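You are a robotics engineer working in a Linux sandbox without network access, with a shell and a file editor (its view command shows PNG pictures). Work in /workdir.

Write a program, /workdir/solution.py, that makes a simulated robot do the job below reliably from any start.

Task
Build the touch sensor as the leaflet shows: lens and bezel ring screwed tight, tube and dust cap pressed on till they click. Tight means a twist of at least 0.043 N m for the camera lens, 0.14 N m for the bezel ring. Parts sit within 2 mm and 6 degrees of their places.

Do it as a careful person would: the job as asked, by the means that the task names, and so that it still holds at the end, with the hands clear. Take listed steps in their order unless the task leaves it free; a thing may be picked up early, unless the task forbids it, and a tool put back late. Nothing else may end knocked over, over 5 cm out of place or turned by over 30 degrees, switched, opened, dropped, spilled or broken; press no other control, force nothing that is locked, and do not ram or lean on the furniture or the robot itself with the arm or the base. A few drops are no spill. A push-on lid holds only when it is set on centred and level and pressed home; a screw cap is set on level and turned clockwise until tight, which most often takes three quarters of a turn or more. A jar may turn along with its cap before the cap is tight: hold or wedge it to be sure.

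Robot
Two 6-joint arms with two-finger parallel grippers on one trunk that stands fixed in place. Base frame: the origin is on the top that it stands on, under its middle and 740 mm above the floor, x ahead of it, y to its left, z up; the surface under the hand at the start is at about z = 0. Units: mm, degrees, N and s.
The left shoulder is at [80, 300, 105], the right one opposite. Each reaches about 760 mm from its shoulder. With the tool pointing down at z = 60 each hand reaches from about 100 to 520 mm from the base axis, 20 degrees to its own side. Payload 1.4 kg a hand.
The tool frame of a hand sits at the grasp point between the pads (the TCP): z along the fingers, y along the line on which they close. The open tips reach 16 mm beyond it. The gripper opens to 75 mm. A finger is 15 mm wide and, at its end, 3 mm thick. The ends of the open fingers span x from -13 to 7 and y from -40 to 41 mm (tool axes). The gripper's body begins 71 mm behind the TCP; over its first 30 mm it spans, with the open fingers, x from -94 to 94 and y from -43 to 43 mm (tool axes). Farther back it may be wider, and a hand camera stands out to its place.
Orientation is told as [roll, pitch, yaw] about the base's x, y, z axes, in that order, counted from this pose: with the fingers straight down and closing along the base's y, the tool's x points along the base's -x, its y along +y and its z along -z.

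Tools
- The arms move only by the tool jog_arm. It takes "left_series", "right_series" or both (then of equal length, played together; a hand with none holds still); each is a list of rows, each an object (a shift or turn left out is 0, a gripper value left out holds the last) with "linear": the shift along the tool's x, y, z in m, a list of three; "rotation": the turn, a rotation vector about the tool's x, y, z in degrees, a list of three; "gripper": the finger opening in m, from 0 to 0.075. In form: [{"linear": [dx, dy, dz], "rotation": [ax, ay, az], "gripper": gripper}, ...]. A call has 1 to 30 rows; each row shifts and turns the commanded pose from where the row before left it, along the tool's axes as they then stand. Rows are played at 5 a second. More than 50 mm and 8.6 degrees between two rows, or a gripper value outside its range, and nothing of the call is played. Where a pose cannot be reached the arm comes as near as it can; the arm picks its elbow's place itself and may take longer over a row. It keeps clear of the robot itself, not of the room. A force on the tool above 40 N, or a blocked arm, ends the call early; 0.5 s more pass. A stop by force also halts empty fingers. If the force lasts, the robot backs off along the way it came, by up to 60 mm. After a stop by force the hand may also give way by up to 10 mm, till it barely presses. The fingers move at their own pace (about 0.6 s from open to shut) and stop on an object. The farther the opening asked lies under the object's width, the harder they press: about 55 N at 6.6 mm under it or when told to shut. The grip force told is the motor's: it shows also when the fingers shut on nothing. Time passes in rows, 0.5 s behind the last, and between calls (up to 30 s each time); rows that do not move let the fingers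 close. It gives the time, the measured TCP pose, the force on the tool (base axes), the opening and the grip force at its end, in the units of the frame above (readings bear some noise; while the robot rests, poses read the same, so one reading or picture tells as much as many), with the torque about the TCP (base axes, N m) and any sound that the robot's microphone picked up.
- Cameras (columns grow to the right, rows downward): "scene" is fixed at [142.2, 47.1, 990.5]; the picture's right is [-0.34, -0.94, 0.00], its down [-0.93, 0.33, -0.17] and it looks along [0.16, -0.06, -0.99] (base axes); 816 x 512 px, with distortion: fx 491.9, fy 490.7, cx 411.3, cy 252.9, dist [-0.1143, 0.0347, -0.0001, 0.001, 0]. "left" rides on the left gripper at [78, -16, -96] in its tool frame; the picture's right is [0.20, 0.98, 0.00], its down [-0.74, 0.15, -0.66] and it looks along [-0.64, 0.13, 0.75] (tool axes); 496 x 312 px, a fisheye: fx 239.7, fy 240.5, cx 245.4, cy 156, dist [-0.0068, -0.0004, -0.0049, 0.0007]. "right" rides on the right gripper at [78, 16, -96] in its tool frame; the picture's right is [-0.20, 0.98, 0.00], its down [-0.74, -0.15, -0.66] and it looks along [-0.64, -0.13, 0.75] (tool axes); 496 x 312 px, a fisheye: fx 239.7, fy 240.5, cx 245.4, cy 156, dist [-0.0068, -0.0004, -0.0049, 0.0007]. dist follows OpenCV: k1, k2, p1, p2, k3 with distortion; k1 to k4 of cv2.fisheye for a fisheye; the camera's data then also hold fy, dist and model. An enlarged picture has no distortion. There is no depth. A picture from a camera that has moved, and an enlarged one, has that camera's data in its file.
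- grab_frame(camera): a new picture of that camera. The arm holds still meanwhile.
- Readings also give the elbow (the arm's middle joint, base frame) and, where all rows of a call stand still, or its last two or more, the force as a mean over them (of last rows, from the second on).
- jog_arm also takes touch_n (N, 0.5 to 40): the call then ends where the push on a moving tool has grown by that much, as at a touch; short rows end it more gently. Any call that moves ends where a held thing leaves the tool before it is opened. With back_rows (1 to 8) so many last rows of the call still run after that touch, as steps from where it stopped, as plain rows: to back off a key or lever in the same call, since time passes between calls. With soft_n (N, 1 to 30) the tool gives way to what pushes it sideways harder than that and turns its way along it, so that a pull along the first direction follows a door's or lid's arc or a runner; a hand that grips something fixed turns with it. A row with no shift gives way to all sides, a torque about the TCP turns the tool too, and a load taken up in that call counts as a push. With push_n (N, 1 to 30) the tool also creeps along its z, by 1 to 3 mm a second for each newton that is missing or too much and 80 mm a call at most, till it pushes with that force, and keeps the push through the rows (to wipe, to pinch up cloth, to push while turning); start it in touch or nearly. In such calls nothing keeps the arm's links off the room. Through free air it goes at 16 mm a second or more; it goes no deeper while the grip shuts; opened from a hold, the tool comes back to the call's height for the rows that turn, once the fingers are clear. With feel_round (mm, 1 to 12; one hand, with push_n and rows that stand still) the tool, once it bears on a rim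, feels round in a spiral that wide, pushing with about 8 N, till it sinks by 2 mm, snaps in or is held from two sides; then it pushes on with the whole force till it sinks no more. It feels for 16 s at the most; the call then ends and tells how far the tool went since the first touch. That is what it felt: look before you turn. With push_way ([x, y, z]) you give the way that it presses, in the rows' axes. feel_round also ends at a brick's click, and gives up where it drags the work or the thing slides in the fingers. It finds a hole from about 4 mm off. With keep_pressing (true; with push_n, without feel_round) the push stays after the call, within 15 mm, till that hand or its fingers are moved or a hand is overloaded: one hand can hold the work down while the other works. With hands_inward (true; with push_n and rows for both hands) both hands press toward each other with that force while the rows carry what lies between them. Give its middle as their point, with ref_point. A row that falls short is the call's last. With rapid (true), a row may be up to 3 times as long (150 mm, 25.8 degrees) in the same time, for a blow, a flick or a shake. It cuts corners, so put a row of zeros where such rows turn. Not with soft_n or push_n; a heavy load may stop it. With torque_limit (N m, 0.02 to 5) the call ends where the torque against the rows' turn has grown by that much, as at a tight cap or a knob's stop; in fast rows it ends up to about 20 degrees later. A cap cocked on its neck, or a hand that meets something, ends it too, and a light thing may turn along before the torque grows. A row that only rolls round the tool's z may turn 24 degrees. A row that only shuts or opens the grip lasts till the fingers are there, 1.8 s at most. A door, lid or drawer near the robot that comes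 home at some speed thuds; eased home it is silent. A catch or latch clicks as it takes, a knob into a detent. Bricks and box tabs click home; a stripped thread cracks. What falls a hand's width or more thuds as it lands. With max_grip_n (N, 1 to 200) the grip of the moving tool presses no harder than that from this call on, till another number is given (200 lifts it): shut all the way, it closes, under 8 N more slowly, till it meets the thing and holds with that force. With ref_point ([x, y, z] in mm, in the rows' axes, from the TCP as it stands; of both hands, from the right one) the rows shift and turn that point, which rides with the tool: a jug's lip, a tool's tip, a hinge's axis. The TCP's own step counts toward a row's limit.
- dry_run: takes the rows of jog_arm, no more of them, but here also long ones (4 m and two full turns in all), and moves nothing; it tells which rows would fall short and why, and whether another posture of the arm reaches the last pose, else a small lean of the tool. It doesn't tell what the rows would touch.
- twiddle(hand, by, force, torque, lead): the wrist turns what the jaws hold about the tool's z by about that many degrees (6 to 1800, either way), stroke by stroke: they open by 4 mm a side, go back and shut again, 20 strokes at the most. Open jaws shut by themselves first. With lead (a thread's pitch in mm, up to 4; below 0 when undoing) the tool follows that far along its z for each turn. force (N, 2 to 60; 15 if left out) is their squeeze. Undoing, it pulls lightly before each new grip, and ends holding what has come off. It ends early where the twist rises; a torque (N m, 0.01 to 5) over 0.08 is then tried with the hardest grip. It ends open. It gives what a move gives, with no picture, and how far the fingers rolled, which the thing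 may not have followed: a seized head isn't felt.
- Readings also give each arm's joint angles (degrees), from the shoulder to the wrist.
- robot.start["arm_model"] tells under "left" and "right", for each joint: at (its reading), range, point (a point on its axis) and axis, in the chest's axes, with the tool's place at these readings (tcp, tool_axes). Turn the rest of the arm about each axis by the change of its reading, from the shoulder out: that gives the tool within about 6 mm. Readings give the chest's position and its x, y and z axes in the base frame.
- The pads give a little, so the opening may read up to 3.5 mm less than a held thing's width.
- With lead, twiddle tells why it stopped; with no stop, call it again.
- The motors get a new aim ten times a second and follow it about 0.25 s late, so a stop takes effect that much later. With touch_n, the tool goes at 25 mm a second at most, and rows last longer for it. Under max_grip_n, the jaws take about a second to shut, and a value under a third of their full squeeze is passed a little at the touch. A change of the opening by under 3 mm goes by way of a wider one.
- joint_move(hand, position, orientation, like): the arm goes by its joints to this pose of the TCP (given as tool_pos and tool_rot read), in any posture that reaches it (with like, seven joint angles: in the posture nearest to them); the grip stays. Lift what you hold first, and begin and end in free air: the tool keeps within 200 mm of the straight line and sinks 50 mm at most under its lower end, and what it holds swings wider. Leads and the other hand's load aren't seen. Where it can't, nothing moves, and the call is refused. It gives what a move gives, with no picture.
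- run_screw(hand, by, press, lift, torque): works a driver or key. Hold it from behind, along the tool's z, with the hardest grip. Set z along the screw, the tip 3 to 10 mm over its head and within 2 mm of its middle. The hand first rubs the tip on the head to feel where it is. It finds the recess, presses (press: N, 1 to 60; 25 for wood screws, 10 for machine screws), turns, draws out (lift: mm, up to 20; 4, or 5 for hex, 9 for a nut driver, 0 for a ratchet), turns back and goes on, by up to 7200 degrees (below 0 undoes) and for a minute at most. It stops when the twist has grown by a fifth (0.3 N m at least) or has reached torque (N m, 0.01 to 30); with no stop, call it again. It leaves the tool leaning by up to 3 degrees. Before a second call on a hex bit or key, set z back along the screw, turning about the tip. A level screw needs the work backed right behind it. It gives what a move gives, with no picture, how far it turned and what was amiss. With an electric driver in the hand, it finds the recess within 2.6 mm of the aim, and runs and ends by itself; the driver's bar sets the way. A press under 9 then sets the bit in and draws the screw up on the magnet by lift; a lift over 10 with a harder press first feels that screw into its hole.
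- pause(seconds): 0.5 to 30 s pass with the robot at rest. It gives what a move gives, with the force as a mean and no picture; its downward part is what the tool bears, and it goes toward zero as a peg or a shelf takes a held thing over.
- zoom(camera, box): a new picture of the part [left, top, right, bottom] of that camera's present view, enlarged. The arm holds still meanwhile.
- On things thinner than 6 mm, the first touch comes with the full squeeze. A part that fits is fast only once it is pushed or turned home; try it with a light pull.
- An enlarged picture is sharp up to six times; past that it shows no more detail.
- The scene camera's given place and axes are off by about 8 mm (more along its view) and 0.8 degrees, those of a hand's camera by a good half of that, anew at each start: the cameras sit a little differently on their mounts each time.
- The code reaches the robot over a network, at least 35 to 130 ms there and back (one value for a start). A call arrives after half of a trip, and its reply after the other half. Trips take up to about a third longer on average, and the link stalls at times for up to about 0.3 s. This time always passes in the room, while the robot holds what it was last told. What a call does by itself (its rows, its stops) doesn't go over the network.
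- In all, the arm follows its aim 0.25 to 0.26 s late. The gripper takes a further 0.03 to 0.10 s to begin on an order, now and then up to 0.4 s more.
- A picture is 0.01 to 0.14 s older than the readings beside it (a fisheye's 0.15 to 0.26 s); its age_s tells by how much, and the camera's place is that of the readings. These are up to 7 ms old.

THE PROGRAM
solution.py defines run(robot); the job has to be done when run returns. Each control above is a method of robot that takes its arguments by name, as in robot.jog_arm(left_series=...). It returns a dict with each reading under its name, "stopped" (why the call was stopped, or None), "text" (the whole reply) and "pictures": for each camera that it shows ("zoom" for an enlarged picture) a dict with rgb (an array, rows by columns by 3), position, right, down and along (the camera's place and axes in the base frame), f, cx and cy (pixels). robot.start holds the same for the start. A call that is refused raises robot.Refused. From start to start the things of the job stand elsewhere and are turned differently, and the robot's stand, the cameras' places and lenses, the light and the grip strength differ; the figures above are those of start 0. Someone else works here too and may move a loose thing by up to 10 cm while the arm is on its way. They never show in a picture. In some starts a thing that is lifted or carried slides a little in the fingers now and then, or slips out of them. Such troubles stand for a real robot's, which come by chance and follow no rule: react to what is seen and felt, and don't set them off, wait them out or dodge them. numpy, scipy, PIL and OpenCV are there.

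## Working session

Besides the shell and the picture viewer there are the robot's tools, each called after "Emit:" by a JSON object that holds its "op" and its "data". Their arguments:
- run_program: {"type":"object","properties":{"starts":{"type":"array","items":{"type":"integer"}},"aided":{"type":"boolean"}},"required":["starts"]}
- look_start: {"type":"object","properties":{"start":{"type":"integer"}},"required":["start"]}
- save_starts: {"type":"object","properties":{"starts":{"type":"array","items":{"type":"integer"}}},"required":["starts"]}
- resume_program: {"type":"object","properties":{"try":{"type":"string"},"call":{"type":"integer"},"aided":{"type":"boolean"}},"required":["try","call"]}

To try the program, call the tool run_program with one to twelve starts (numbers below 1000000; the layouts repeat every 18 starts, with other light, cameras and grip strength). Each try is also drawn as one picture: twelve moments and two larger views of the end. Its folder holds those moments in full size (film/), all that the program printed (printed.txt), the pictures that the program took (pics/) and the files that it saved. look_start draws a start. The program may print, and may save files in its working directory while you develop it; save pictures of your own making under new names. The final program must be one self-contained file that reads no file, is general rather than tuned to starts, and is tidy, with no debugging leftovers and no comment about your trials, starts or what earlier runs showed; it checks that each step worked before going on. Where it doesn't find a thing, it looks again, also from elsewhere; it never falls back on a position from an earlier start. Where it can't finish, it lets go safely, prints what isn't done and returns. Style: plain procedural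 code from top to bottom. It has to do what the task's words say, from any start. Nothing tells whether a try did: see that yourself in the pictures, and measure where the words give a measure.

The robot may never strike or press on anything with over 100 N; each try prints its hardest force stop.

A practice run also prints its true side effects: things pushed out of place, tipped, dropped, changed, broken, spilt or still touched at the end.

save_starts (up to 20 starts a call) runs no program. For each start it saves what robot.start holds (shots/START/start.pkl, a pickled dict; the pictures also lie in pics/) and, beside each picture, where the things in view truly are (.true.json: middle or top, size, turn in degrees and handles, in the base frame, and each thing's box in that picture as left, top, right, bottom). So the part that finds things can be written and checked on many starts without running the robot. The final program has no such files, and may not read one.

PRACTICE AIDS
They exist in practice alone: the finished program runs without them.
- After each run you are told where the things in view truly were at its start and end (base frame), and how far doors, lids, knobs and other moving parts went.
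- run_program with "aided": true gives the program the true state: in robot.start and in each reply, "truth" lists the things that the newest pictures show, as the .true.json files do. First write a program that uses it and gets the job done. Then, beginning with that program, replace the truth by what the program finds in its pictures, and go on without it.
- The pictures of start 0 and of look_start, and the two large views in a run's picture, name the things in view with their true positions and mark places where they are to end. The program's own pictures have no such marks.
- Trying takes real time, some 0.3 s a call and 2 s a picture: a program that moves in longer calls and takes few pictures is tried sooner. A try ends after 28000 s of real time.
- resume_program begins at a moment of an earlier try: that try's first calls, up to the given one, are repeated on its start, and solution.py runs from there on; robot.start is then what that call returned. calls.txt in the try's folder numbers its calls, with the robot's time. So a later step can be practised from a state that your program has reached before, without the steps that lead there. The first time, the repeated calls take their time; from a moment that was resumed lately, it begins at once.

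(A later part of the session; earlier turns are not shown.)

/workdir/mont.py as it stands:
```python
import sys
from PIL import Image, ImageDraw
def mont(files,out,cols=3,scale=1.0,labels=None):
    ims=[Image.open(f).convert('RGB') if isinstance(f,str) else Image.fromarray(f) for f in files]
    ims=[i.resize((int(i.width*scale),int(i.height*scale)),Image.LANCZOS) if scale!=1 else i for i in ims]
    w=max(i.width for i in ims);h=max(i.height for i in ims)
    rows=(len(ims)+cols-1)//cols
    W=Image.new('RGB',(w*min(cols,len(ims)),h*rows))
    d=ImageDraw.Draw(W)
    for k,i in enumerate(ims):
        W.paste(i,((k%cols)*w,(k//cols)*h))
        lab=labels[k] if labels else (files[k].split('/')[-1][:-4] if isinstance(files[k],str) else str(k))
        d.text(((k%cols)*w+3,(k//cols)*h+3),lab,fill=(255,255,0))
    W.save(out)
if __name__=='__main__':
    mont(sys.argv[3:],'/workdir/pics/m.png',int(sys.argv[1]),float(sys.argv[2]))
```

View /workdir/pics/m.png

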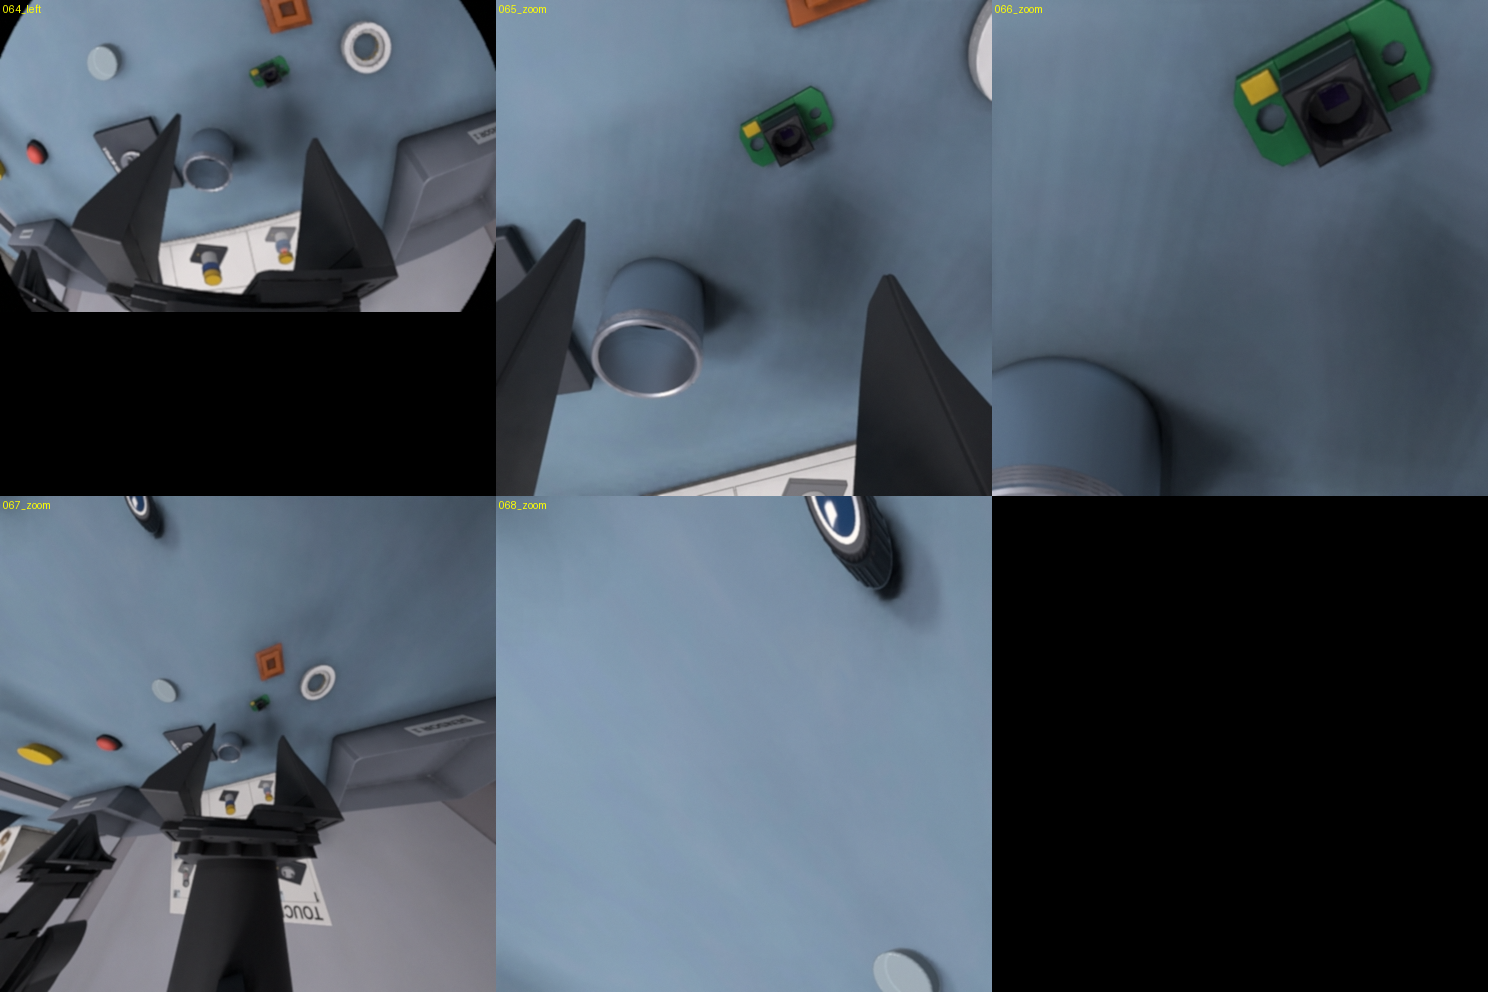

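View /workdir/runs/003_start0/film.png

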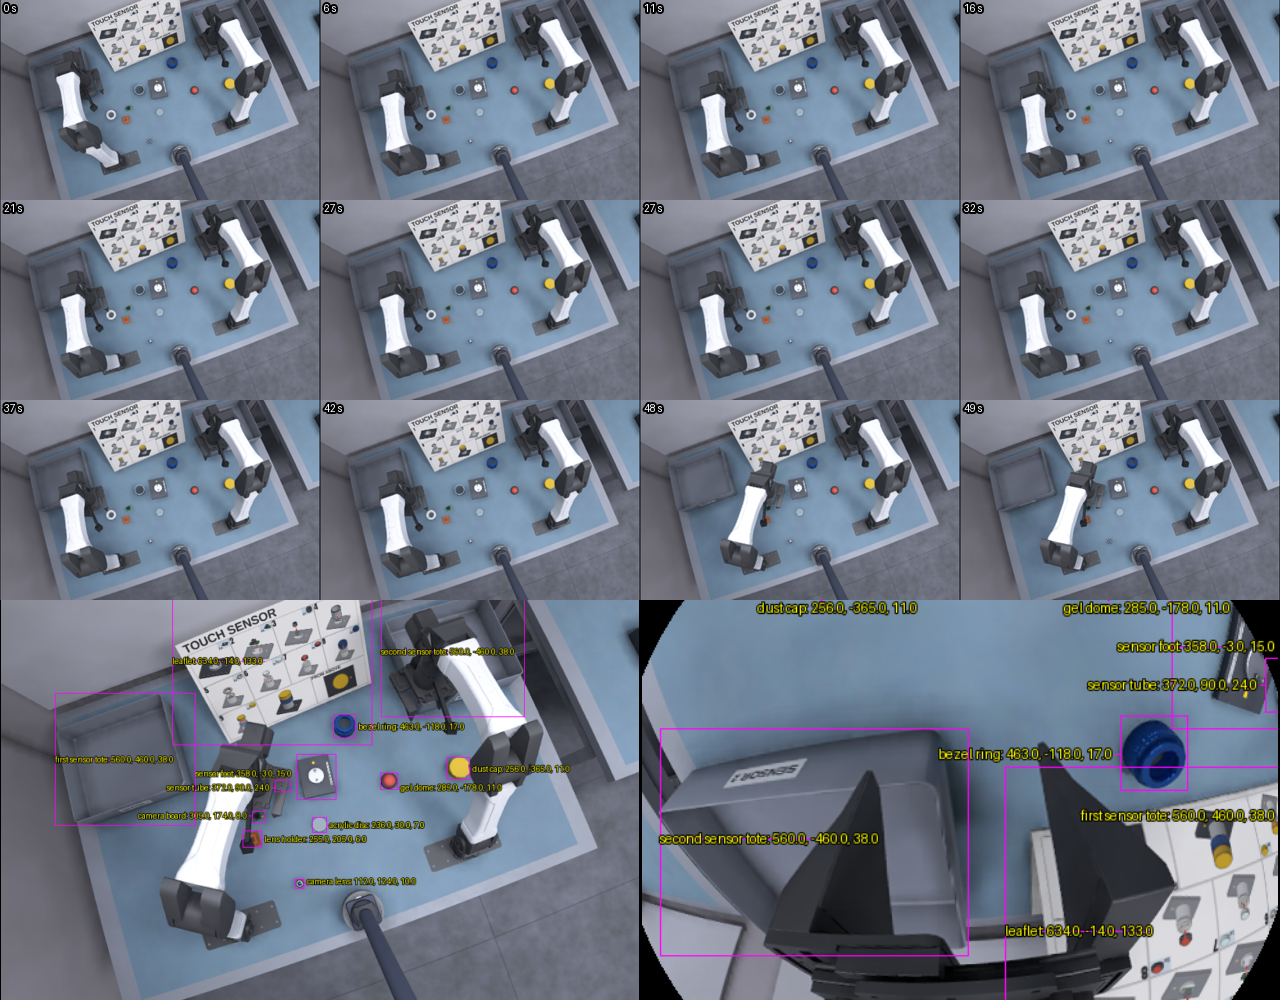

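```bash
cd /workdir; cat > kin.py <<'E'
import numpy as np
from scipy.spatial.transform import Rotation as Rot
DOWN=np.diag([-1.0,1.0,-1.0])
J=[0,1,3,4,5,6]
def rotm(v): return Rot.from_rotvec(v).as_matrix()
def rotv(R): return Rot.from_matrix(R).as_rotvec()
def rpy2R(r): return Rot.from_euler('xyz',r,degrees=True).as_matrix()@DOWN
def R2rpy(R): return Rot.from_matrix(R@DOWN).as_euler('xyz',degrees=True)
def chain(start,h):
    m=start['arm_model'][h]; c=np.array(start['chest position'])
    ax=np.array(m['axis'])[J]; ax/=np.linalg.norm(ax,axis=1)[:,None]
    u,_,vt=np.linalg.svd(np.array(m['tool_axes']).T)
    return dict(at=np.array(m['at'])[J],rng=np.array(m['range'])[J],pt=np.array(m['point'])[J]+c,ax=ax,tcp=np.array(m['tcp'])+c,R=u@vt)
def fk(m,q,jac=False):
    R=np.eye(3);t=np.zeros(3);A=[];P=[]
    for i in range(6):
        A.append(R@m['ax'][i]);P.append(R@m['pt'][i]+t)
        r=rotm(m['ax'][i]*np.radians(q[i]-m['at'][i]))
        t=t+R@(m['pt'][i]-r@m['pt'][i]);R=R@r
    p=R@m['tcp']+t
    if jac:
        A=np.array(A);P=np.array(P)
        return p,R@m['R'],np.vstack([np.cross(A,p-P).T,A.T])*np.pi/180,P
    return p,R@m['R']
def ik(m,p,R,q=None):
    if q is None:
        b=m['pt'][0]; az=np.degrees(np.arctan2(p[1]-b[1],p[0]-b[0]))
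        yaw=R2rpy(R)[2]
        q=np.array([az*m['ax'][0][2],25,80,75,90,((yaw-az+180)%360-180)*np.sign(m['ax'][5][2])])
    q=np.array(q,float)
    for it in range(40):
        p0,R0,Jm,_=fk(m,q,True)
        e=np.r_[p-p0,rotv(R@R0.T)*200];Jm[3:]*=200
        if np.abs(e).max()<1e-3: break
        d=np.linalg.solve(Jm.T@Jm+1e-3*np.eye(6),Jm.T@e)
        q+=d*min(1,20/np.abs(d).max())
    return q,np.abs(e).max()
E
cat > t1.py <<'E'
from kin import *
import pickle
st=pickle.load(open('shots/0/start.pkl','rb'))
m=chain(st,'left')
np.set_printoptions(precision=2,suppress=True,linewidth=150)
for q,p,r in (([31.5,11.2,93.5,74.6,89.6,1.4],[299.8,150.3,119.1],[-0.4,-0.7,-30.1]),([0.8,7.2,98,75.7,89.3,.9],[317.5,293.9,121.1],[-.6,.9,.2])):
    pp,R=fk(m,q); print(pp-p,R2rpy(R)-r, ik(m,np.array(p),rpy2R(r)))
print(fk(m,[0,0,90,90,90,0],True)[3],fk(m,[0,0,90,90,90,0]))
for z in (10,40,80,120,160):
  for dy in (0,60,90,115):
    ok=[]
    for r in range(20,600,10):
        q,e=ik(m,np.array([60+r,300,z]),rpy2R([0,0,dy]))
        if e<.01 and np.all(q>m['rng'][:,0]) and np.all(q<m['rng'][:,1]): ok.append(r)
    print(z,dy,ok[0],ok[-1])
for r in (100,150,200,250,300,350,400,450): print(r, ik(m,np.array([60+r,300,40]),rpy2R([0,0,0]))[0],ik(m,np.array([60+r,300,100]),rpy2R([0,0,0]))[0])
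import json
for s in range(18):
    t=json.load(open(f'shots/{s}/pics/000_scene.true.json'))['things']
    print(s,' | '.join(f"{x['name'].split()[0 if 'ring' in x['name'] else -1]} {np.hypot(x['centre'][0]-60,x['centre'][1]-300):.0f}/{np.hypot(x['centre'][0]-60,x['centre'][1]+300):.0f}" for x in t if x['name'].split()[-1] not in ('tote','leaflet','holder')))
E
python3 t1.py
```

```text
[-0.27  0.05 -0.08] [-0.02  0.01  0.01] (array([31.49, 11.25, 93.42, 74.62, 89.62,  1.39]), np.float64(4.69981713706602e-05))
[-0.21 -0.4  -0.08] [-0.09  0.01 -0.09] (array([ 0.76,  7.23, 97.94, 75.71, 89.39,  0.95]), np.float64(0.00020009602559412087))
[[ 59.9  299.8   64.1 ]
 [ 79.9  299.8  105.  ]
 [ 79.89 299.8  368.97]
 [324.94 299.8  429.02]
 [364.4  299.79 355.  ]
 [324.87 299.79 319.72]] (array([280.86, 299.82, 188.71]), array([[-1., -0., -0.],
       [-0.,  1., -0.],
       [ 0., -0., -1.]]))
10 0 20 460
10 60 20 490
10 90 20 510
10 115 20 530
40 0 20 450
40 60 20 470
40 90 20 490
40 115 20 510
80 0 20 420
80 60 30 450
80 90 50 470
80 115 70 490
120 0 60 390
120 60 70 410
120 90 90 430
120 115 110 450
160 0 130 320
160 60 140 340
160 90 160 360
160 115 180 380
100 [ -0.07 -27.3  144.65  62.65  90.    -0.08] [ -0.07 -29.02 131.77  77.25  90.    -0.08]
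150 [ -0.05 -14.23 136.62  57.61  90.    -0.06] [ -0.05 -17.08 124.72  72.36  90.    -0.06]
200 [ -0.04  -2.63 126.91  55.73  90.    -0.05] [ -0.04  -5.79 115.77  70.02  90.    -0.05]
250 [ -0.03   8.06 115.65  56.29  90.    -0.04] [ -0.03   5.09 104.97  69.95  90.    -0.04]
300 [ -0.03  18.4  102.7   58.9   90.    -0.04] [-0.03 15.96 92.02 72.03 90.   -0.04]
350 [-0.02 29.02 87.46 63.52 90.   -0.03] [-0.02 27.5  76.01 76.49 90.   -0.03]
400 [-0.02 40.96 68.28 70.76 90.   -0.03] [-0.02 41.43 53.82 84.75 90.   -0.03]
450 [-0.02 58.28 37.17 84.55 90.   -0.03] [ -0.02  70.32   0.   109.62  90.    -0.03]
0 foot 425/421 | board 279/535 | light 246/619 | disc 322/374 | dome 528/256 | lens 184/427 | tube 376/499 | bezel 581/442 | cap 693/206
1 foot 384/252 | board 249/696 | light 260/581 | disc 394/382 | dome 635/190 | lens 271/756 | tube 283/473 | bezel 391/517 | cap 482/316
2 foot 433/315 | board 305/601 | light 182/419 | disc 323/505 | dome 573/191 | lens 256/502 | tube 448/186 | bezel 269/393 | cap 751/215
3 foot 429/339 | board 527/426 | light 131/499 | disc 600/347 | dome 462/469 | lens 249/654 | tube 310/329 | bezel 361/514 | cap 496/142
4 foot 227/394 | board 310/663 | light 182/530 | disc 360/259 | dome 612/193 | lens 239/454 | tube 283/559 | bezel 403/344 | cap 562/300
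5 foot 573/395 | board 151/565 | light 443/495 | disc 658/254 | dome 314/302 | lens 358/395 | tube 241/450 | bezel 411/193 | cap 528/269
6 foot 320/369 | board 229/545 | light 153/493 | disc 315/509 | dome 495/463 | lens 317/671 | tube 377/447 | bezel 522/275 | cap 605/230
7 foot 267/426 | board 630/148 | light 510/213 | disc 390/414 | dome 136/464 | lens 208/396 | tube 402/208 | bezel 142/508 | cap 247/544
8 foot 301/331 | board 479/211 | light 296/638 | disc 443/296 | dome 685/232 | lens 354/408 | tube 105/546 | bezel 426/441 | cap 617/276
9 foot 345/422 | board 131/501 | light 307/556 | disc 544/148 | dome 466/204 | lens 231/437 | tube 465/456 | bezel 569/297 | cap 481/334
10 foot 277/396 | board 516/450 | light 307/767 | disc 236/592 | dome 377/250 | lens 293/522 | tube 398/487 | bezel 492/188 | cap 415/334
11 foot 416/547 | board 179/456 | light 332/700 | disc 258/387 | dome 408/254 | lens 267/809 | tube 247/497 | bezel 572/406 | cap 529/187
12 foot 228/386 | board 546/405 | light 371/522 | disc 581/297 | dome 554/208 | lens 277/540 | tube 300/417 | bezel 368/259 | cap 390/340
13 foot 442/434 | board 303/535 | light 181/432 | disc 611/195 | dome 385/331 | lens 505/156 | tube 370/568 | bezel 572/343 | cap 661/308
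14 foot 457/480 | board 388/405 | light 219/689 | disc 403/215 | dome 506/282 | lens 341/382 | tube 272/369 | bezel 621/144 | cap 448/349
15 foot 439/341 | board 438/204 | light 495/479 | disc 371/479 | dome 553/271 | lens 175/576 | tube 283/332 | bezel 605/365 | cap 566/152
16 foot 321/411 | board 89/658 | light 326/726 | disc 212/423 | dome 349/281 | lens 131/642 | tube 248/565 | bezel 411/283 | cap 510/165
17 foot 486/229 | light 134/535 | disc 646/222 | dome 732/159 | lens 318/314 | tube 456/151 | bezel 791/278 | cap 479/377
```

```bash
cd /workdir; cat > dev.py <<'E'
import pickle, numpy as np, time
from kin import *
class Rec:
    def __init__(s,robot):
        s.r=robot; s.start=robot.start; s.Refused=robot.Refused; s.log=[]; s.note=None
        s.f=open('log.pkl','wb'); pickle.dump(('start',{},robot.start,None),s.f)
    def __getattr__(s,n):
        def call(**k):
            r=getattr(s.r,n)(**k)
            pickle.dump((n,k,r,s.note),s.f); s.f.flush()
            return r
        return call
def load(d):
    out=[];f=open(d+'/log.pkl','rb')
    while True:
        try: out.append(pickle.load(f))
        except EOFError: return out
S={}
def init(robot):
    S['r']=robot;S['last']=robot.start
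    for h in ('left','right'): S[h]=dict(m=chain(robot.start,h))
def meas(h):
    r=S['last'];return np.array(r[h+'_tool_pos']),rpy2R(r[h+'_tool_rot'])
def jm(h,p,rpy):
    S[h]['cmd']=(np.array(p,float),rpy2R(rpy)); S['r'].note=(h,S[h]['cmd'])
    S['last']=S['r'].joint_move(hand=h,position=[float(x) for x in p],orientation=[float(x) for x in rpy])
def move(h,p,R,step=30,grip=None,extra=0,**k):
    p0,R0=S[h]['cmd'];p=np.array(p,float)
    w=rotv(R0.T@R);n=int(max(1,np.ceil(np.linalg.norm(p-p0)/step),np.ceil(np.degrees(np.linalg.norm(w))/8)))
    rows=[]
    for i in range(n):
        Ri=R0@rotm(w*i/n)
        rows.append({'linear':(Ri.T@(p-p0)/n/1000).tolist(),'rotation':(np.degrees(w)/n).tolist()})
        if grip is not None: rows[-1]['gripper']=grip/1000
    rows+=[{'linear':[0,0,0]}]*extra
    S[h]['cmd']=(p,R);S['r'].note=(h,(p,R))
    for i in range(0,len(rows),30):
        S['last']=S['r'].jog_arm(**{h+'_series':rows[i:i+30]},**k)
        if S['last']['stopped']: print('STOPPED',S['last']['stopped']);break
    return S['last']
def truth(name,r=None):
    for t in (r or S['r'].start)['truth']:
        if t['name']==name: return t
def show(h,tag=''):
    r=S['last'];print(tag,r['t'],r[h+'_tool_pos'],r[h+'_tool_rot'],'F',r[h+'_wrist_force'],'T',r[h+'_torque'],'w',r[h+'_grip_width'],r[h+'_gripper_force'],r['stopped'],[l for l in r['text'].split('\n') if not l.startswith(('left','right','chest','t:'))])
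def radial(h,p):
    b=S[h]['m']['pt'][0];return np.degrees(np.arctan2(p[1]-b[1],p[0]-b[0]))
def zoomat(h,u,v,half):
    return S['r'].zoom(camera=h,box=[int(u-half),int(v-half),int(u+half),int(v+half)])
E
cat > solution.py <<'E'
import sys; sys.path.insert(0,'/workdir')
from dev import *
def run(robot):
    robot=Rec(robot); init(robot)
    jm('left',[330,300,130],[0,0,0]); jm('right',[330,-300,130],[0,0,0])
    for h,names in (('left',['light ring','camera board','camera lens','acrylic disc','sensor tube','sensor foot']),('right',['dust cap','gel dome','bezel ring','sensor foot'])):
        for n in names:
            t=truth(n);c=np.array(t['centre']);top=t['foot_top_z'][1]
            a=radial(h,c)
            for back,pitch,dy in ((-15,0,0),(15,-25,0)):
                u=np.array([np.cos(np.radians(a+dy)),np.sin(np.radians(a+dy)),0])
                p=np.r_[c[:2],top+28]-back*u
                R=rpy2R([0,pitch,a+dy])
                if pitch==0: move(h,np.r_[p[:2],100],R)
                move(h,p,R,extra=2); show(h,n)
                robot.grab_frame(camera=h)
                pic=robot.grab_frame(camera=h)['pictures'][h] if 0 else None
                r=S['last'];pm,Rm=meas(h)
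                cam=pm+Rm@np.array([78,-16 if h=='left' else 16,-96]);sg=1 if h=='left' else -1
                C=Rm@np.array([[.2*sg,.98,0],[-.74,.15*sg,-.66],[-.64,.13*sg,.75]]).T
                x=C.T@(c-cam);th=np.arccos(x[2]/np.linalg.norm(x));uv=np.array([245.4,156])+240*th*x[:2]/np.linalg.norm(x[:2])
                half=240*(max(t['size'])/2+14)/np.linalg.norm(x)
                half=min(half,uv[1],312-uv[1])
                zoomat(h,uv[0],uv[1],half)
            move(h,np.r_[p[:2],100],rpy2R([0,0,a]))
        move(h,[300,300 if h=='left' else -300,130],rpy2R([0,0,0]))
E
```

```text
(no output)
```

Emit:
{"op": "run_program", "data": {"starts": [0], "aided": true}}

```text
start 0: the program ran to its end; ended at 78 s after 84 calls; force stops 0; side effects: none; picture: runs/004_start0/film.png
truly, at the start (base frame, mm): sensor foot middle [358.0, -3.0, 15.0], turned -7.0 degrees; camera board middle [309.0, 174.0, 8.0], turned -80.0 degrees; light ring middle [304.0, 269.0, 7.0], turned 170.0 degrees; acrylic disc middle [236.0, 30.0, 7.0], turned 119.0 degrees; gel dome middle [285.0, -178.0, 11.0], turned 111.0 degrees; camera lens middle [112.0, 124.0, 10.0], turned -34.0 degrees; sensor tube middle [372.0, 90.0, 24.0], turned 102.0 degrees; bezel ring middle [463.0, -118.0, 17.0], turned 176.0 degrees; dust cap middle [256.0, -365.0, 11.0], turned 76.0 degrees; lens holder middle [255.0, 205.0, 6.0], turned -90.0 degrees; first sensor tote middle [560.0, 460.0, 38.0], turned -90.0 degrees; second sensor tote middle [560.0, -460.0, 38.0], turned -90.0 degrees; leaflet middle [634.0, -14.0, 133.0], turned -85.0 degrees
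truly, at the end (base frame, mm): sensor foot middle [358.0, -3.0, 15.0], turned -7.0 degrees; camera board middle [309.0, 174.0, 8.0], turned -80.0 degrees; light ring middle [304.0, 269.0, 7.0], turned 170.0 degrees; acrylic disc middle [225.0, 35.0, 7.0], turned 125.0 degrees; gel dome middle [285.0, -178.0, 11.0], turned 111.0 degrees; camera lens middle [112.0, 124.0, 10.0], turned -34.0 degrees; sensor tube middle [341.0, 105.0, 24.0], turned 78.0 degrees; bezel ring middle [463.0, -118.0, 17.0], turned 176.0 degrees; dust cap middle [256.0, -365.0, 11.0], turned 76.0 degrees; lens holder middle [255.0, 205.0, 6.0], turned -90.0 degrees; second sensor tote middle [560.0, -460.0, 38.0], turned -90.0 degrees; first sensor tote middle [560.0, 460.0, 38.0], turned -90.0 degrees
light ring 4.6 [319.0, 265.7, 49.1] [-0.5, -0.8, -6.4] F [0.5, -0.1, 0.6] T [-0.03, 0.05, 0.02] w 75.0 0.1 None []
light ring 6.8 [287.7, 269.5, 43.5] [-0.7, -24.3, -6.3] F [1.8, -0.2, 1.7] T [-0.01, 0.04, -0.03] w 75.0 0.1 None []
camera board 11.6 [324.1, 166.4, 50.1] [-0.5, -0.4, -26.2] F [0.8, -0.6, 0.2] T [-0.01, 0.02, 0.03] w 75.0 0.2 None []
camera board 13.8 [294.7, 180.8, 43.8] [-0.4, -23.8, -26.1] F [2.1, -1.6, 0.0] T [0.0, 0.02, 0.03] w 75.0 0.0 None []
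camera lens 19.1 [114.0, 108.7, 52.2] [-0.5, -0.3, -73.8] F [0.2, 0.5, 1.2] T [0.01, 0.03, -0.06] w 75.0 0.0 None []
camera lens 20.6 [109.6, 125.5, 50.8] [-0.2, -12.1, -73.5] F [-0.9, -1.1, 0.0] T [0.06, -0.02, -0.02] w 75.0 0.0 None []
acrylic disc 25.9 [241.8, 6.7, 18.5] [2.8, 12.5, -57.2] F [0.2, -2.2, 3.7] T [-0.11, 0.12, 0.0] w 75.0 0.0 None []
acrylic disc 28.1 [234.5, 19.2, 22.7] [2.4, -15.9, -57.1] F [0.9, -3.9, 4.4] T [-0.08, 0.14, 0.06] w 75.0 0.0 None []
sensor tube 32.9 [327.3, 50.5, 46.8] [6.1, 10.4, -42.8] F [1.7, -2.0, 0.1] T [0.0, 0.03, -0.01] w 75.0 0.1 None []
sensor tube 35.1 [306.2, 71.4, 47.9] [6.0, -13.5, -44.2] F [2.4, -0.7, 1.3] T [-0.01, 0.0, 0.02] w 75.0 0.1 None []
sensor foot 39.8 [298.7, 21.4, 22.9] [5.6, 11.0, -48.2] F [1.0, -1.4, 0.4] T [0.03, 0.01, -0.01] w 75.0 0.1 None []
sensor foot 42.0 [280.1, 42.9, 24.0] [4.9, -13.1, -49.4] F [1.4, -2.4, 1.1] T [0.02, 0.06, 0.02] w 75.0 0.0 None []
dust cap 49.4 [270.4, -367.6, 53.3] [0.0, -0.6, -18.1] F [-0.2, 0.1, 1.6] T [-0.01, 0.01, 0.0] w 75.0 0.1 None []
dust cap 51.1 [246.5, -360.1, 49.6] [0.3, -18.2, -18.0] F [2.0, -0.6, 0.5] T [0.02, -0.01, 0.03] w 75.0 0.1 None []
gel dome 56.6 [308.5, -173.1, 54.5] [3.6, 3.1, 28.4] F [0.6, -0.2, 0.0] T [-0.04, 0.0, 0.04] w 75.0 0.1 None []
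gel dome 58.9 [278.6, -188.4, 51.3] [3.6, -20.2, 27.4] F [1.3, 0.7, 0.5] T [-0.06, -0.01, -0.03] w 75.0 0.1 None []
bezel ring 64.3 [416.3, -138.3, 50.3] [4.3, 4.5, 26.2] F [3.1, 0.6, 1.3] T [0.03, 0.03, 0.04] w 75.0 0.0 None []
bezel ring 66.5 [389.1, -151.3, 48.9] [3.6, -19.8, 24.8] F [1.9, 1.8, 0.7] T [-0.05, 0.05, 0.03] w 75.0 0.1 None []
sensor foot 71.6 [307.8, -21.1, 69.0] [4.6, 1.1, 46.6] F [-0.3, -0.6, 1.2] T [-0.03, 0.0, 0.04] w 75.0 0.1 None []
sensor foot 73.8 [284.4, -45.1, 58.2] [5.1, -21.4, 44.6] F [2.4, 2.0, 0.4] T [-0.03, 0.01, 0.05] w 75.0 0.0 None []
```

```bash
cd /workdir; d=$(ls -d runs/* | tail -1); cut -c1-220 $d/printed.txt; python3 mont.py 4 1 $(ls $d/pics/*zoom.png | head -12)
```

```text
light ring 4.6 [319.0, 265.7, 49.1] [-0.5, -0.8, -6.4] F [0.5, -0.1, 0.6] T [-0.03, 0.05, 0.02] w 75.0 0.1 None []
light ring 6.8 [287.7, 269.5, 43.5] [-0.7, -24.3, -6.3] F [1.8, -0.2, 1.7] T [-0.01, 0.04, -0.03] w 75.0 0.1 None []
camera board 11.6 [324.1, 166.4, 50.1] [-0.5, -0.4, -26.2] F [0.8, -0.6, 0.2] T [-0.01, 0.02, 0.03] w 75.0 0.2 None []
camera board 13.8 [294.7, 180.8, 43.8] [-0.4, -23.8, -26.1] F [2.1, -1.6, 0.0] T [0.0, 0.02, 0.03] w 75.0 0.0 None []
camera lens 19.1 [114.0, 108.7, 52.2] [-0.5, -0.3, -73.8] F [0.2, 0.5, 1.2] T [0.01, 0.03, -0.06] w 75.0 0.0 None []
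camera lens 20.6 [109.6, 125.5, 50.8] [-0.2, -12.1, -73.5] F [-0.9, -1.1, 0.0] T [0.06, -0.02, -0.02] w 75.0 0.0 None []
acrylic disc 25.9 [241.8, 6.7, 18.5] [2.8, 12.5, -57.2] F [0.2, -2.2, 3.7] T [-0.11, 0.12, 0.0] w 75.0 0.0 None []
acrylic disc 28.1 [234.5, 19.2, 22.7] [2.4, -15.9, -57.1] F [0.9, -3.9, 4.4] T [-0.08, 0.14, 0.06] w 75.0 0.0 None []
sensor tube 32.9 [327.3, 50.5, 46.8] [6.1, 10.4, -42.8] F [1.7, -2.0, 0.1] T [0.0, 0.03, -0.01] w 75.0 0.1 None []
sensor tube 35.1 [306.2, 71.4, 47.9] [6.0, -13.5, -44.2] F [2.4, -0.7, 1.3] T [-0.01, 0.0, 0.02] w 75.0 0.1 None []
sensor foot 39.8 [298.7, 21.4, 22.9] [5.6, 11.0, -48.2] F [1.0, -1.4, 0.4] T [0.03, 0.01, -0.01] w 75.0 0.1 None []
sensor foot 42.0 [280.1, 42.9, 24.0] [4.9, -13.1, -49.4] F [1.4, -2.4, 1.1] T [0.02, 0.06, 0.02] w 75.0 0.0 None []
dust cap 49.4 [270.4, -367.6, 53.3] [0.0, -0.6, -18.1] F [-0.2, 0.1, 1.6] T [-0.01, 0.01, 0.0] w 75.0 0.1 None []
dust cap 51.1 [246.5, -360.1, 49.6] [0.3, -18.2, -18.0] F [2.0, -0.6, 0.5] T [0.02, -0.01, 0.03] w 75.0 0.1 None []
gel dome 56.6 [308.5, -173.1, 54.5] [3.6, 3.1, 28.4] F [0.6, -0.2, 0.0] T [-0.04, 0.0, 0.04] w 75.0 0.1 None []
gel dome 58.9 [278.6, -188.4, 51.3] [3.6, -20.2, 27.4] F [1.3, 0.7, 0.5] T [-0.06, -0.01, -0.03] w 75.0 0.1 None []
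bezel ring 64.3 [416.3, -138.3, 50.3] [4.3, 4.5, 26.2] F [3.1, 0.6, 1.3] T [0.03, 0.03, 0.04] w 75.0 0.0 None []
bezel ring 66.5 [389.1, -151.3, 48.9] [3.6, -19.8, 24.8] F [1.9, 1.8, 0.7] T [-0.05, 0.05, 0.03] w 75.0 0.1 None []
sensor foot 71.6 [307.8, -21.1, 69.0] [4.6, 1.1, 46.6] F [-0.3, -0.6, 1.2] T [-0.03, 0.0, 0.04] w 75.0 0.1 None []
sensor foot 73.8 [284.4, -45.1, 58.2] [5.1, -21.4, 44.6] F [2.4, 2.0, 0.4] T [-0.03, 0.01, 0.05] w 75.0 0.0 None []
```

View /workdir/pics/m.png

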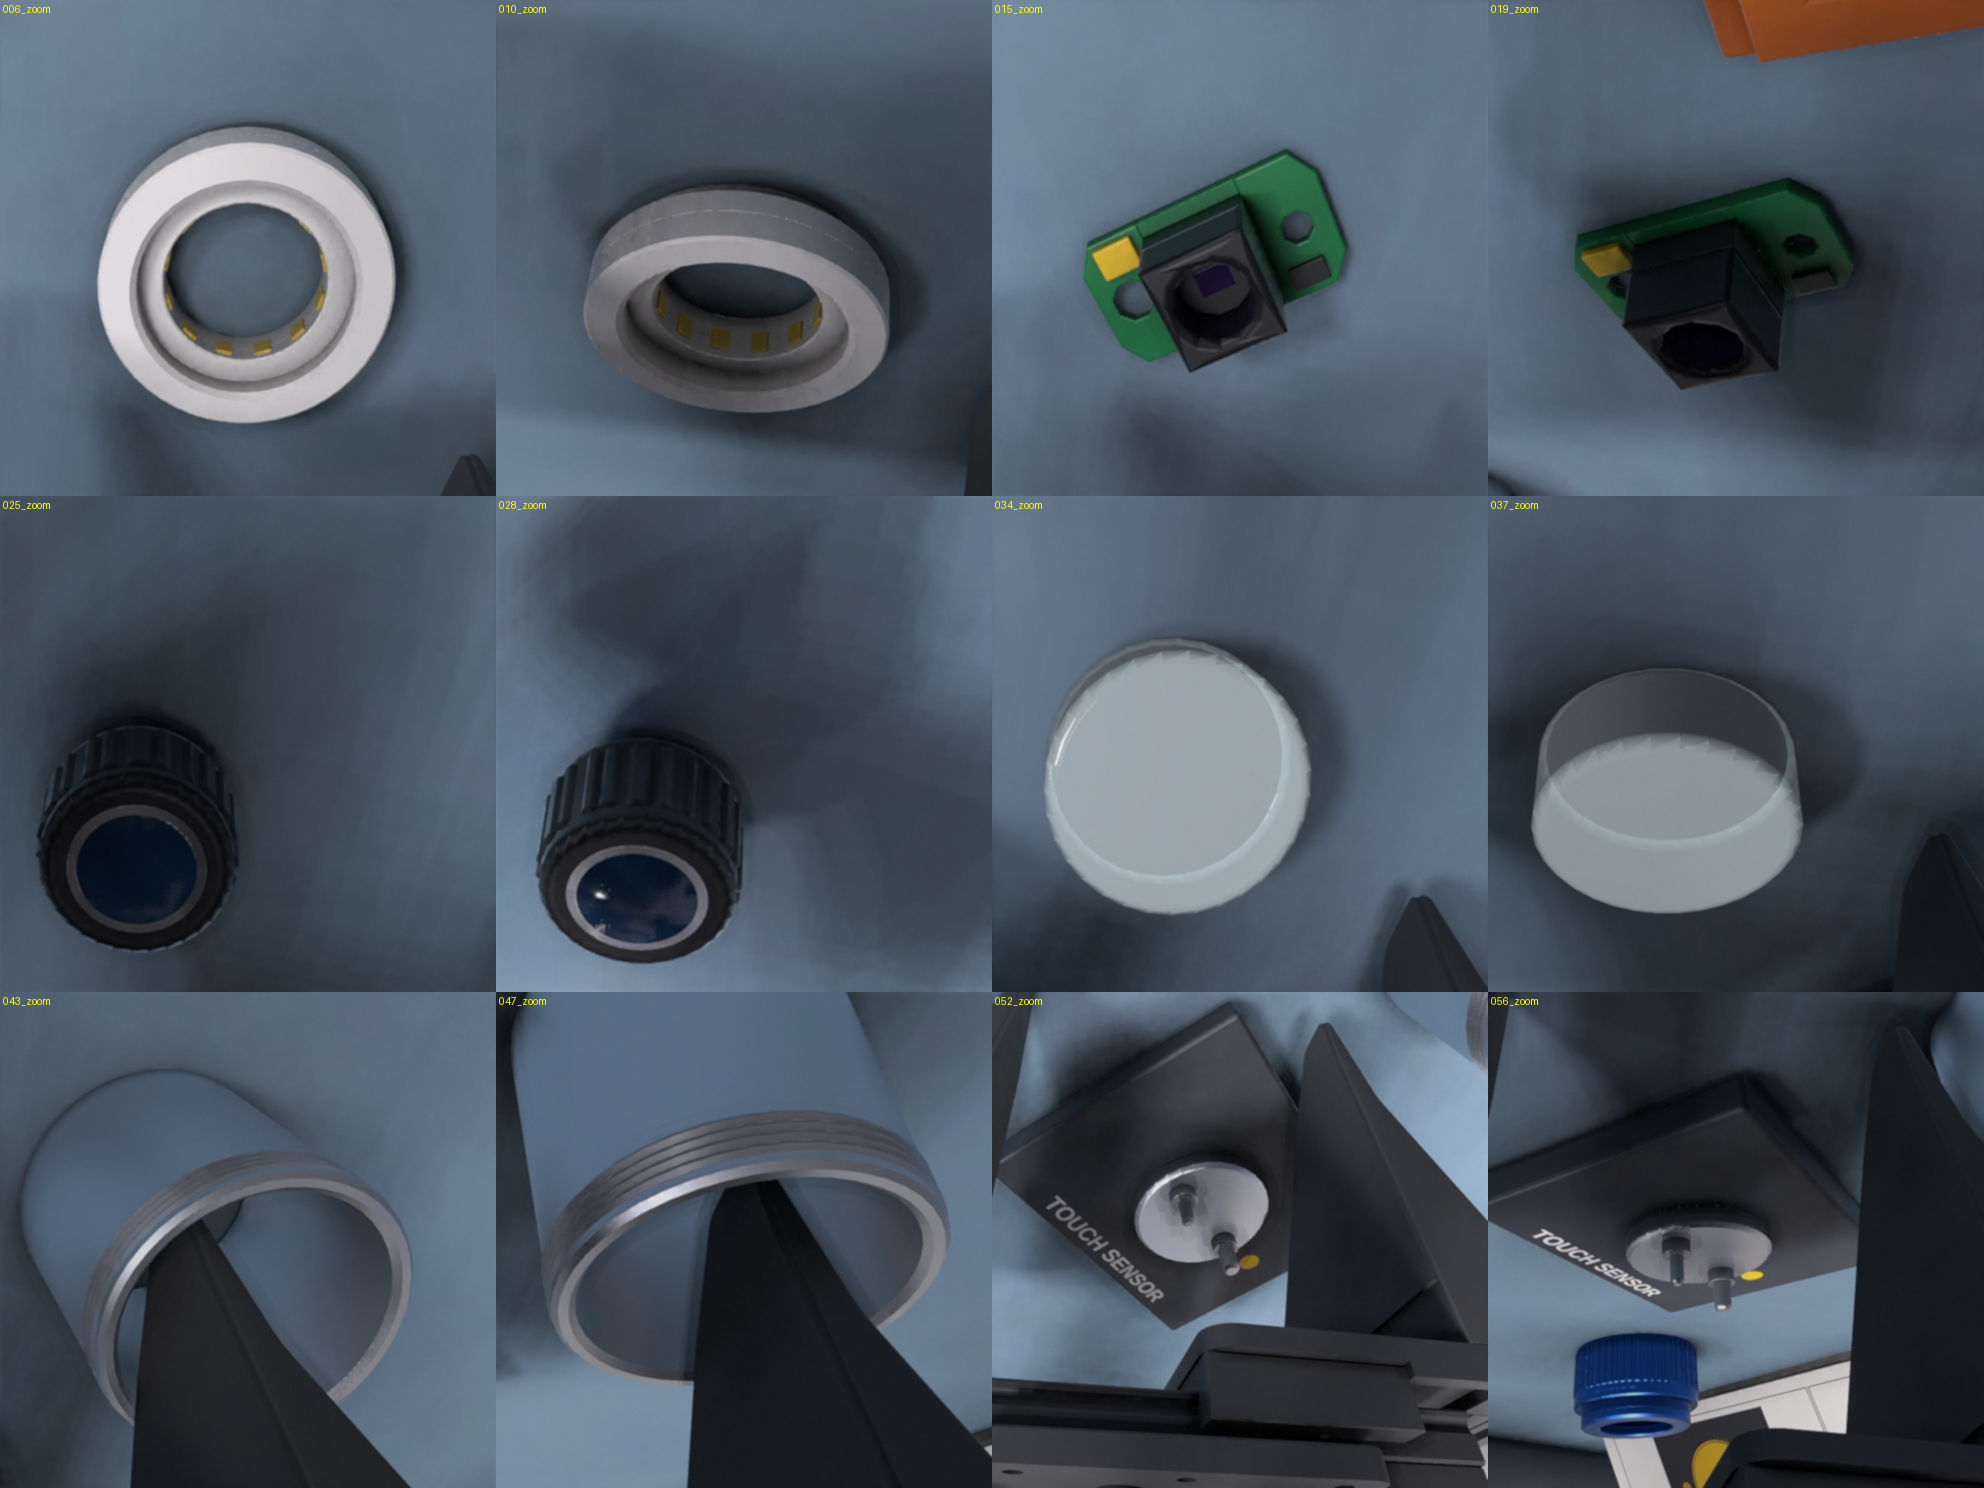

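```bash
cd /workdir; cat > t2.py <<'E'
from dev import *
import sys
np.set_printoptions(precision=2,suppress=True,linewidth=170)
L=load(sys.argv[1]);st=L[0][2]
M={h:chain(st,h) for h in ('left','right')}
for n,k,r,note in L[1:]:
    if n in('jog_arm','joint_move'):
        h,(p,R)=note
        qc,_=ik(M[h],p,R);qm,_=ik(M[h],np.array(r[h+'_tool_pos']),rpy2R(r[h+'_tool_rot']))
        std=('t','chest position','chest axes','truth','pictures','text','stopped')
        print(n,h,qm-qc,np.array(r[h+'_tool_pos'])-p,[(a,b) for a,b in r.items() if a not in std and not a.startswith(('left_','right_')) and 'joints allow' not in a])
E
python3 t2.py runs/004_start0 | cut -c1-330; python3 mont.py 4 0.8 $(ls runs/004_start0/pics/*zoom.png | tail -8)
```

```text
joint_move left [ 0.42  0.46 -1.16  1.39 -0.61  0.72] [-0.9 -4.3  3.3] []
joint_move right [ 0.32  0.61 -1.15  1.74 -0.41  0.52] [-2.3  3.1  2.9] []
jog_arm left [-0.2   1.58 -0.93  1.65 -0.43  0.69] [-2.78 -0.52 -1.9 ] []
jog_arm left [-0.12 -1.17 -0.45  0.82 -0.49  0.67] [ 0.12 -1.42  7.1 ] []
jog_arm left [-0.01  0.25 -0.68  1.13 -0.34  0.8 ] [-1.42 -1.38  1.5 ] []
jog_arm left [-0.1  -0.99  1.3  -3.51 -0.37  0.59] [ 8.58 -2.18 -3.4 ] []
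jog_arm left [-0.21 -1.31  1.55 -0.94 -0.39  0.89] [-2.99  0.66 -0.1 ] []
jog_arm left [-0.32 -0.34 -1.06  1.   -0.5   0.27] [ 1.71 -0.84  6.1 ] []
jog_arm left [-0.11  0.9  -0.94  1.24 -0.16  0.53] [-0.91  0.04 -0.2 ] []
jog_arm left [-0.12 -0.77  0.63 -3.26 -0.38  0.27] [ 9.39 -5.56 -1.1 ] []
jog_arm left [-0.33  0.83 -0.84  0.22 -0.6  -0.74] [ 0.84 -2.82  0.6 ] []
jog_arm left [ 0.29 -0.54 -0.55  0.8  -0.5  -0.02] [-2.26 -0.92  4.2 ] []
jog_arm left [  0.39  18.1  -11.15   5.95  -0.12   0.37] [  1.86 -12.88   2.8 ] [('left hand out of reach, approached as far as the arm can', "row 3 (row 3: the arm would meet the robot's body; short by 7.0 mm and 6.0 degrees)")]
jog_arm left [ -0.18  16.01 -10.59   3.88  -0.72  -0.48] [  7.96 -30.78  -7.1 ] []
jog_arm left [  2.32  16.69 -15.41   8.38   2.27   1.37] [  5.8  -25.54 -36.2 ] []
jog_arm left [  2.22  15.43 -15.54  12.69   2.39   1.85] [ -2.4  -10.74 -23.5 ] []
jog_arm left [  2.47  14.13 -12.39   7.47   3.01   2.15] [  6.7  -23.36 -19.3 ] []
jog_arm left [  2.27  15.42 -13.29   5.56   2.73   2.02] [ 11.3  -30.26 -31.4 ] []
jog_arm left [11.4   4.81  0.61  3.88  5.03  2.29] [-54.35 -36.73 -27.6 ] [('left hand out of reach, approached as far as the arm can', 'row 4 (row 4: joint 4 at its end (1 is at the shoulder); short by 10.0 mm and 1.0 degrees)')]
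jog_arm left [11.36  5.36  0.54  4.75  5.65  2.44] [-57.15 -31.13 -29.2 ] []
jog_arm left [11.88  6.15 -2.32  7.83  6.37  1.55] [-53.35 -26.97 -28.1 ] []
jog_arm left [11.7   4.57  0.68  1.52  5.9   2.6 ] [-43.65 -38.47 -26.9 ] []
jog_arm left [  5.98 -16.69  41.41 -15.03   5.     3.  ] [-65.12  27.69 -34.3 ] [('left hand out of reach, approached as far as the arm can', 'row 3 (row 3: joint 4 at its end (1 is at the shoulder); short by 30.0 mm and 3.0 degrees)')]
jog_arm left [ 5.83 -9.16 27.64 -7.2   5.    3.04] [-69.82  35.09 -35.1 ] []
jog_arm left [ 6.32 -2.53  9.77  4.87  5.43  2.31] [-67.38  35.21 -34.  ] []
jog_arm left [ 6.15 -8.1  23.17 -8.32  4.97  2.89] [-55.68  19.21 -34.4 ] []
jog_arm left [ 4.48 -5.55  1.64  7.33 10.27  2.42] [-38.8  12.1  22.5] []
jog_arm right [ 0.82  1.29 -1.07  1.58 -0.01  0.44] [-0.54  3.91  0.6 ] []
jog_arm right [ 0.48 -0.98 -0.13  0.52  0.    0.29] [0.16 2.11 4.3 ] []
jog_arm right [ 0.23  8.63 -5.85  4.02 -0.32 -0.05] [4.74 0.19 0.6 ] [('right hand out of reach, approached as far as the arm can', "row 4 (row 4: the arm would meet the robot's body; short by 7.0 mm and 5.0 degrees)")]
jog_arm right [ 0.5   6.65 -4.5   0.35 -0.01  0.32] [18.64 -3.91 -4.9 ] []
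jog_arm right [-3.81  4.56 -4.25  2.75 -3.37 -2.52] [11.82 -5.76 -2.8 ] []
jog_arm right [-3.01  4.41 -5.91  4.78 -3.44 -2.91] [10.32 -2.26  4.5 ] []
jog_arm right [-4.05  5.77 -5.38  4.6  -4.62 -2.78] [ 6.78 -3.24  1.3 ] []
jog_arm right [-3.72  4.18 -3.96  0.51 -4.17 -3.23] [17.58  1.46 -1.9 ] []
jog_arm right [ -1.45 -27.1   52.48 -22.46  -4.04  -3.33] [-55.37 -25.98  -7.3 ] [('right hand out of reach, approached as far as the arm can', 'row 6 (row 6: joint 4 at its end (1 is at the shoulder); short by 18.0 mm and 0.0 degrees)')]
jog_arm right [ -1.26 -22.46  45.45 -18.25  -4.05  -3.13] [-60.37 -26.48 -11.7 ] []
jog_arm right [-1.73 -8.78 13.69  0.44 -4.35 -2.08] [-60.23 -27.12 -13.1 ] []
jog_arm right [ -1.61 -19.56  35.91 -16.37  -4.1   -2.59] [-48.23 -22.42  -9.  ] []
jog_arm right [  1.02 -29.6   52.54 -22.36  -4.49  -0.77] [-57.92 -30.79   6.5 ] []
jog_arm right [  1.46 -18.05  28.88  -9.71  -4.6   -0.23] [-60.82 -28.69  11.  ] []
jog_arm right [  1.34 -11.04  12.85   1.66  -4.5    1.54] [-62.98 -31.51   0.2 ] []
jog_arm right [  1.14 -16.82  26.21 -11.12  -4.59   0.35] [-51.78 -22.51   2.5 ] []
jog_arm right [-8.36 -4.68  7.02  2.34 -1.5  -8.84] [-43.1 -31.4  -6. ] []
```

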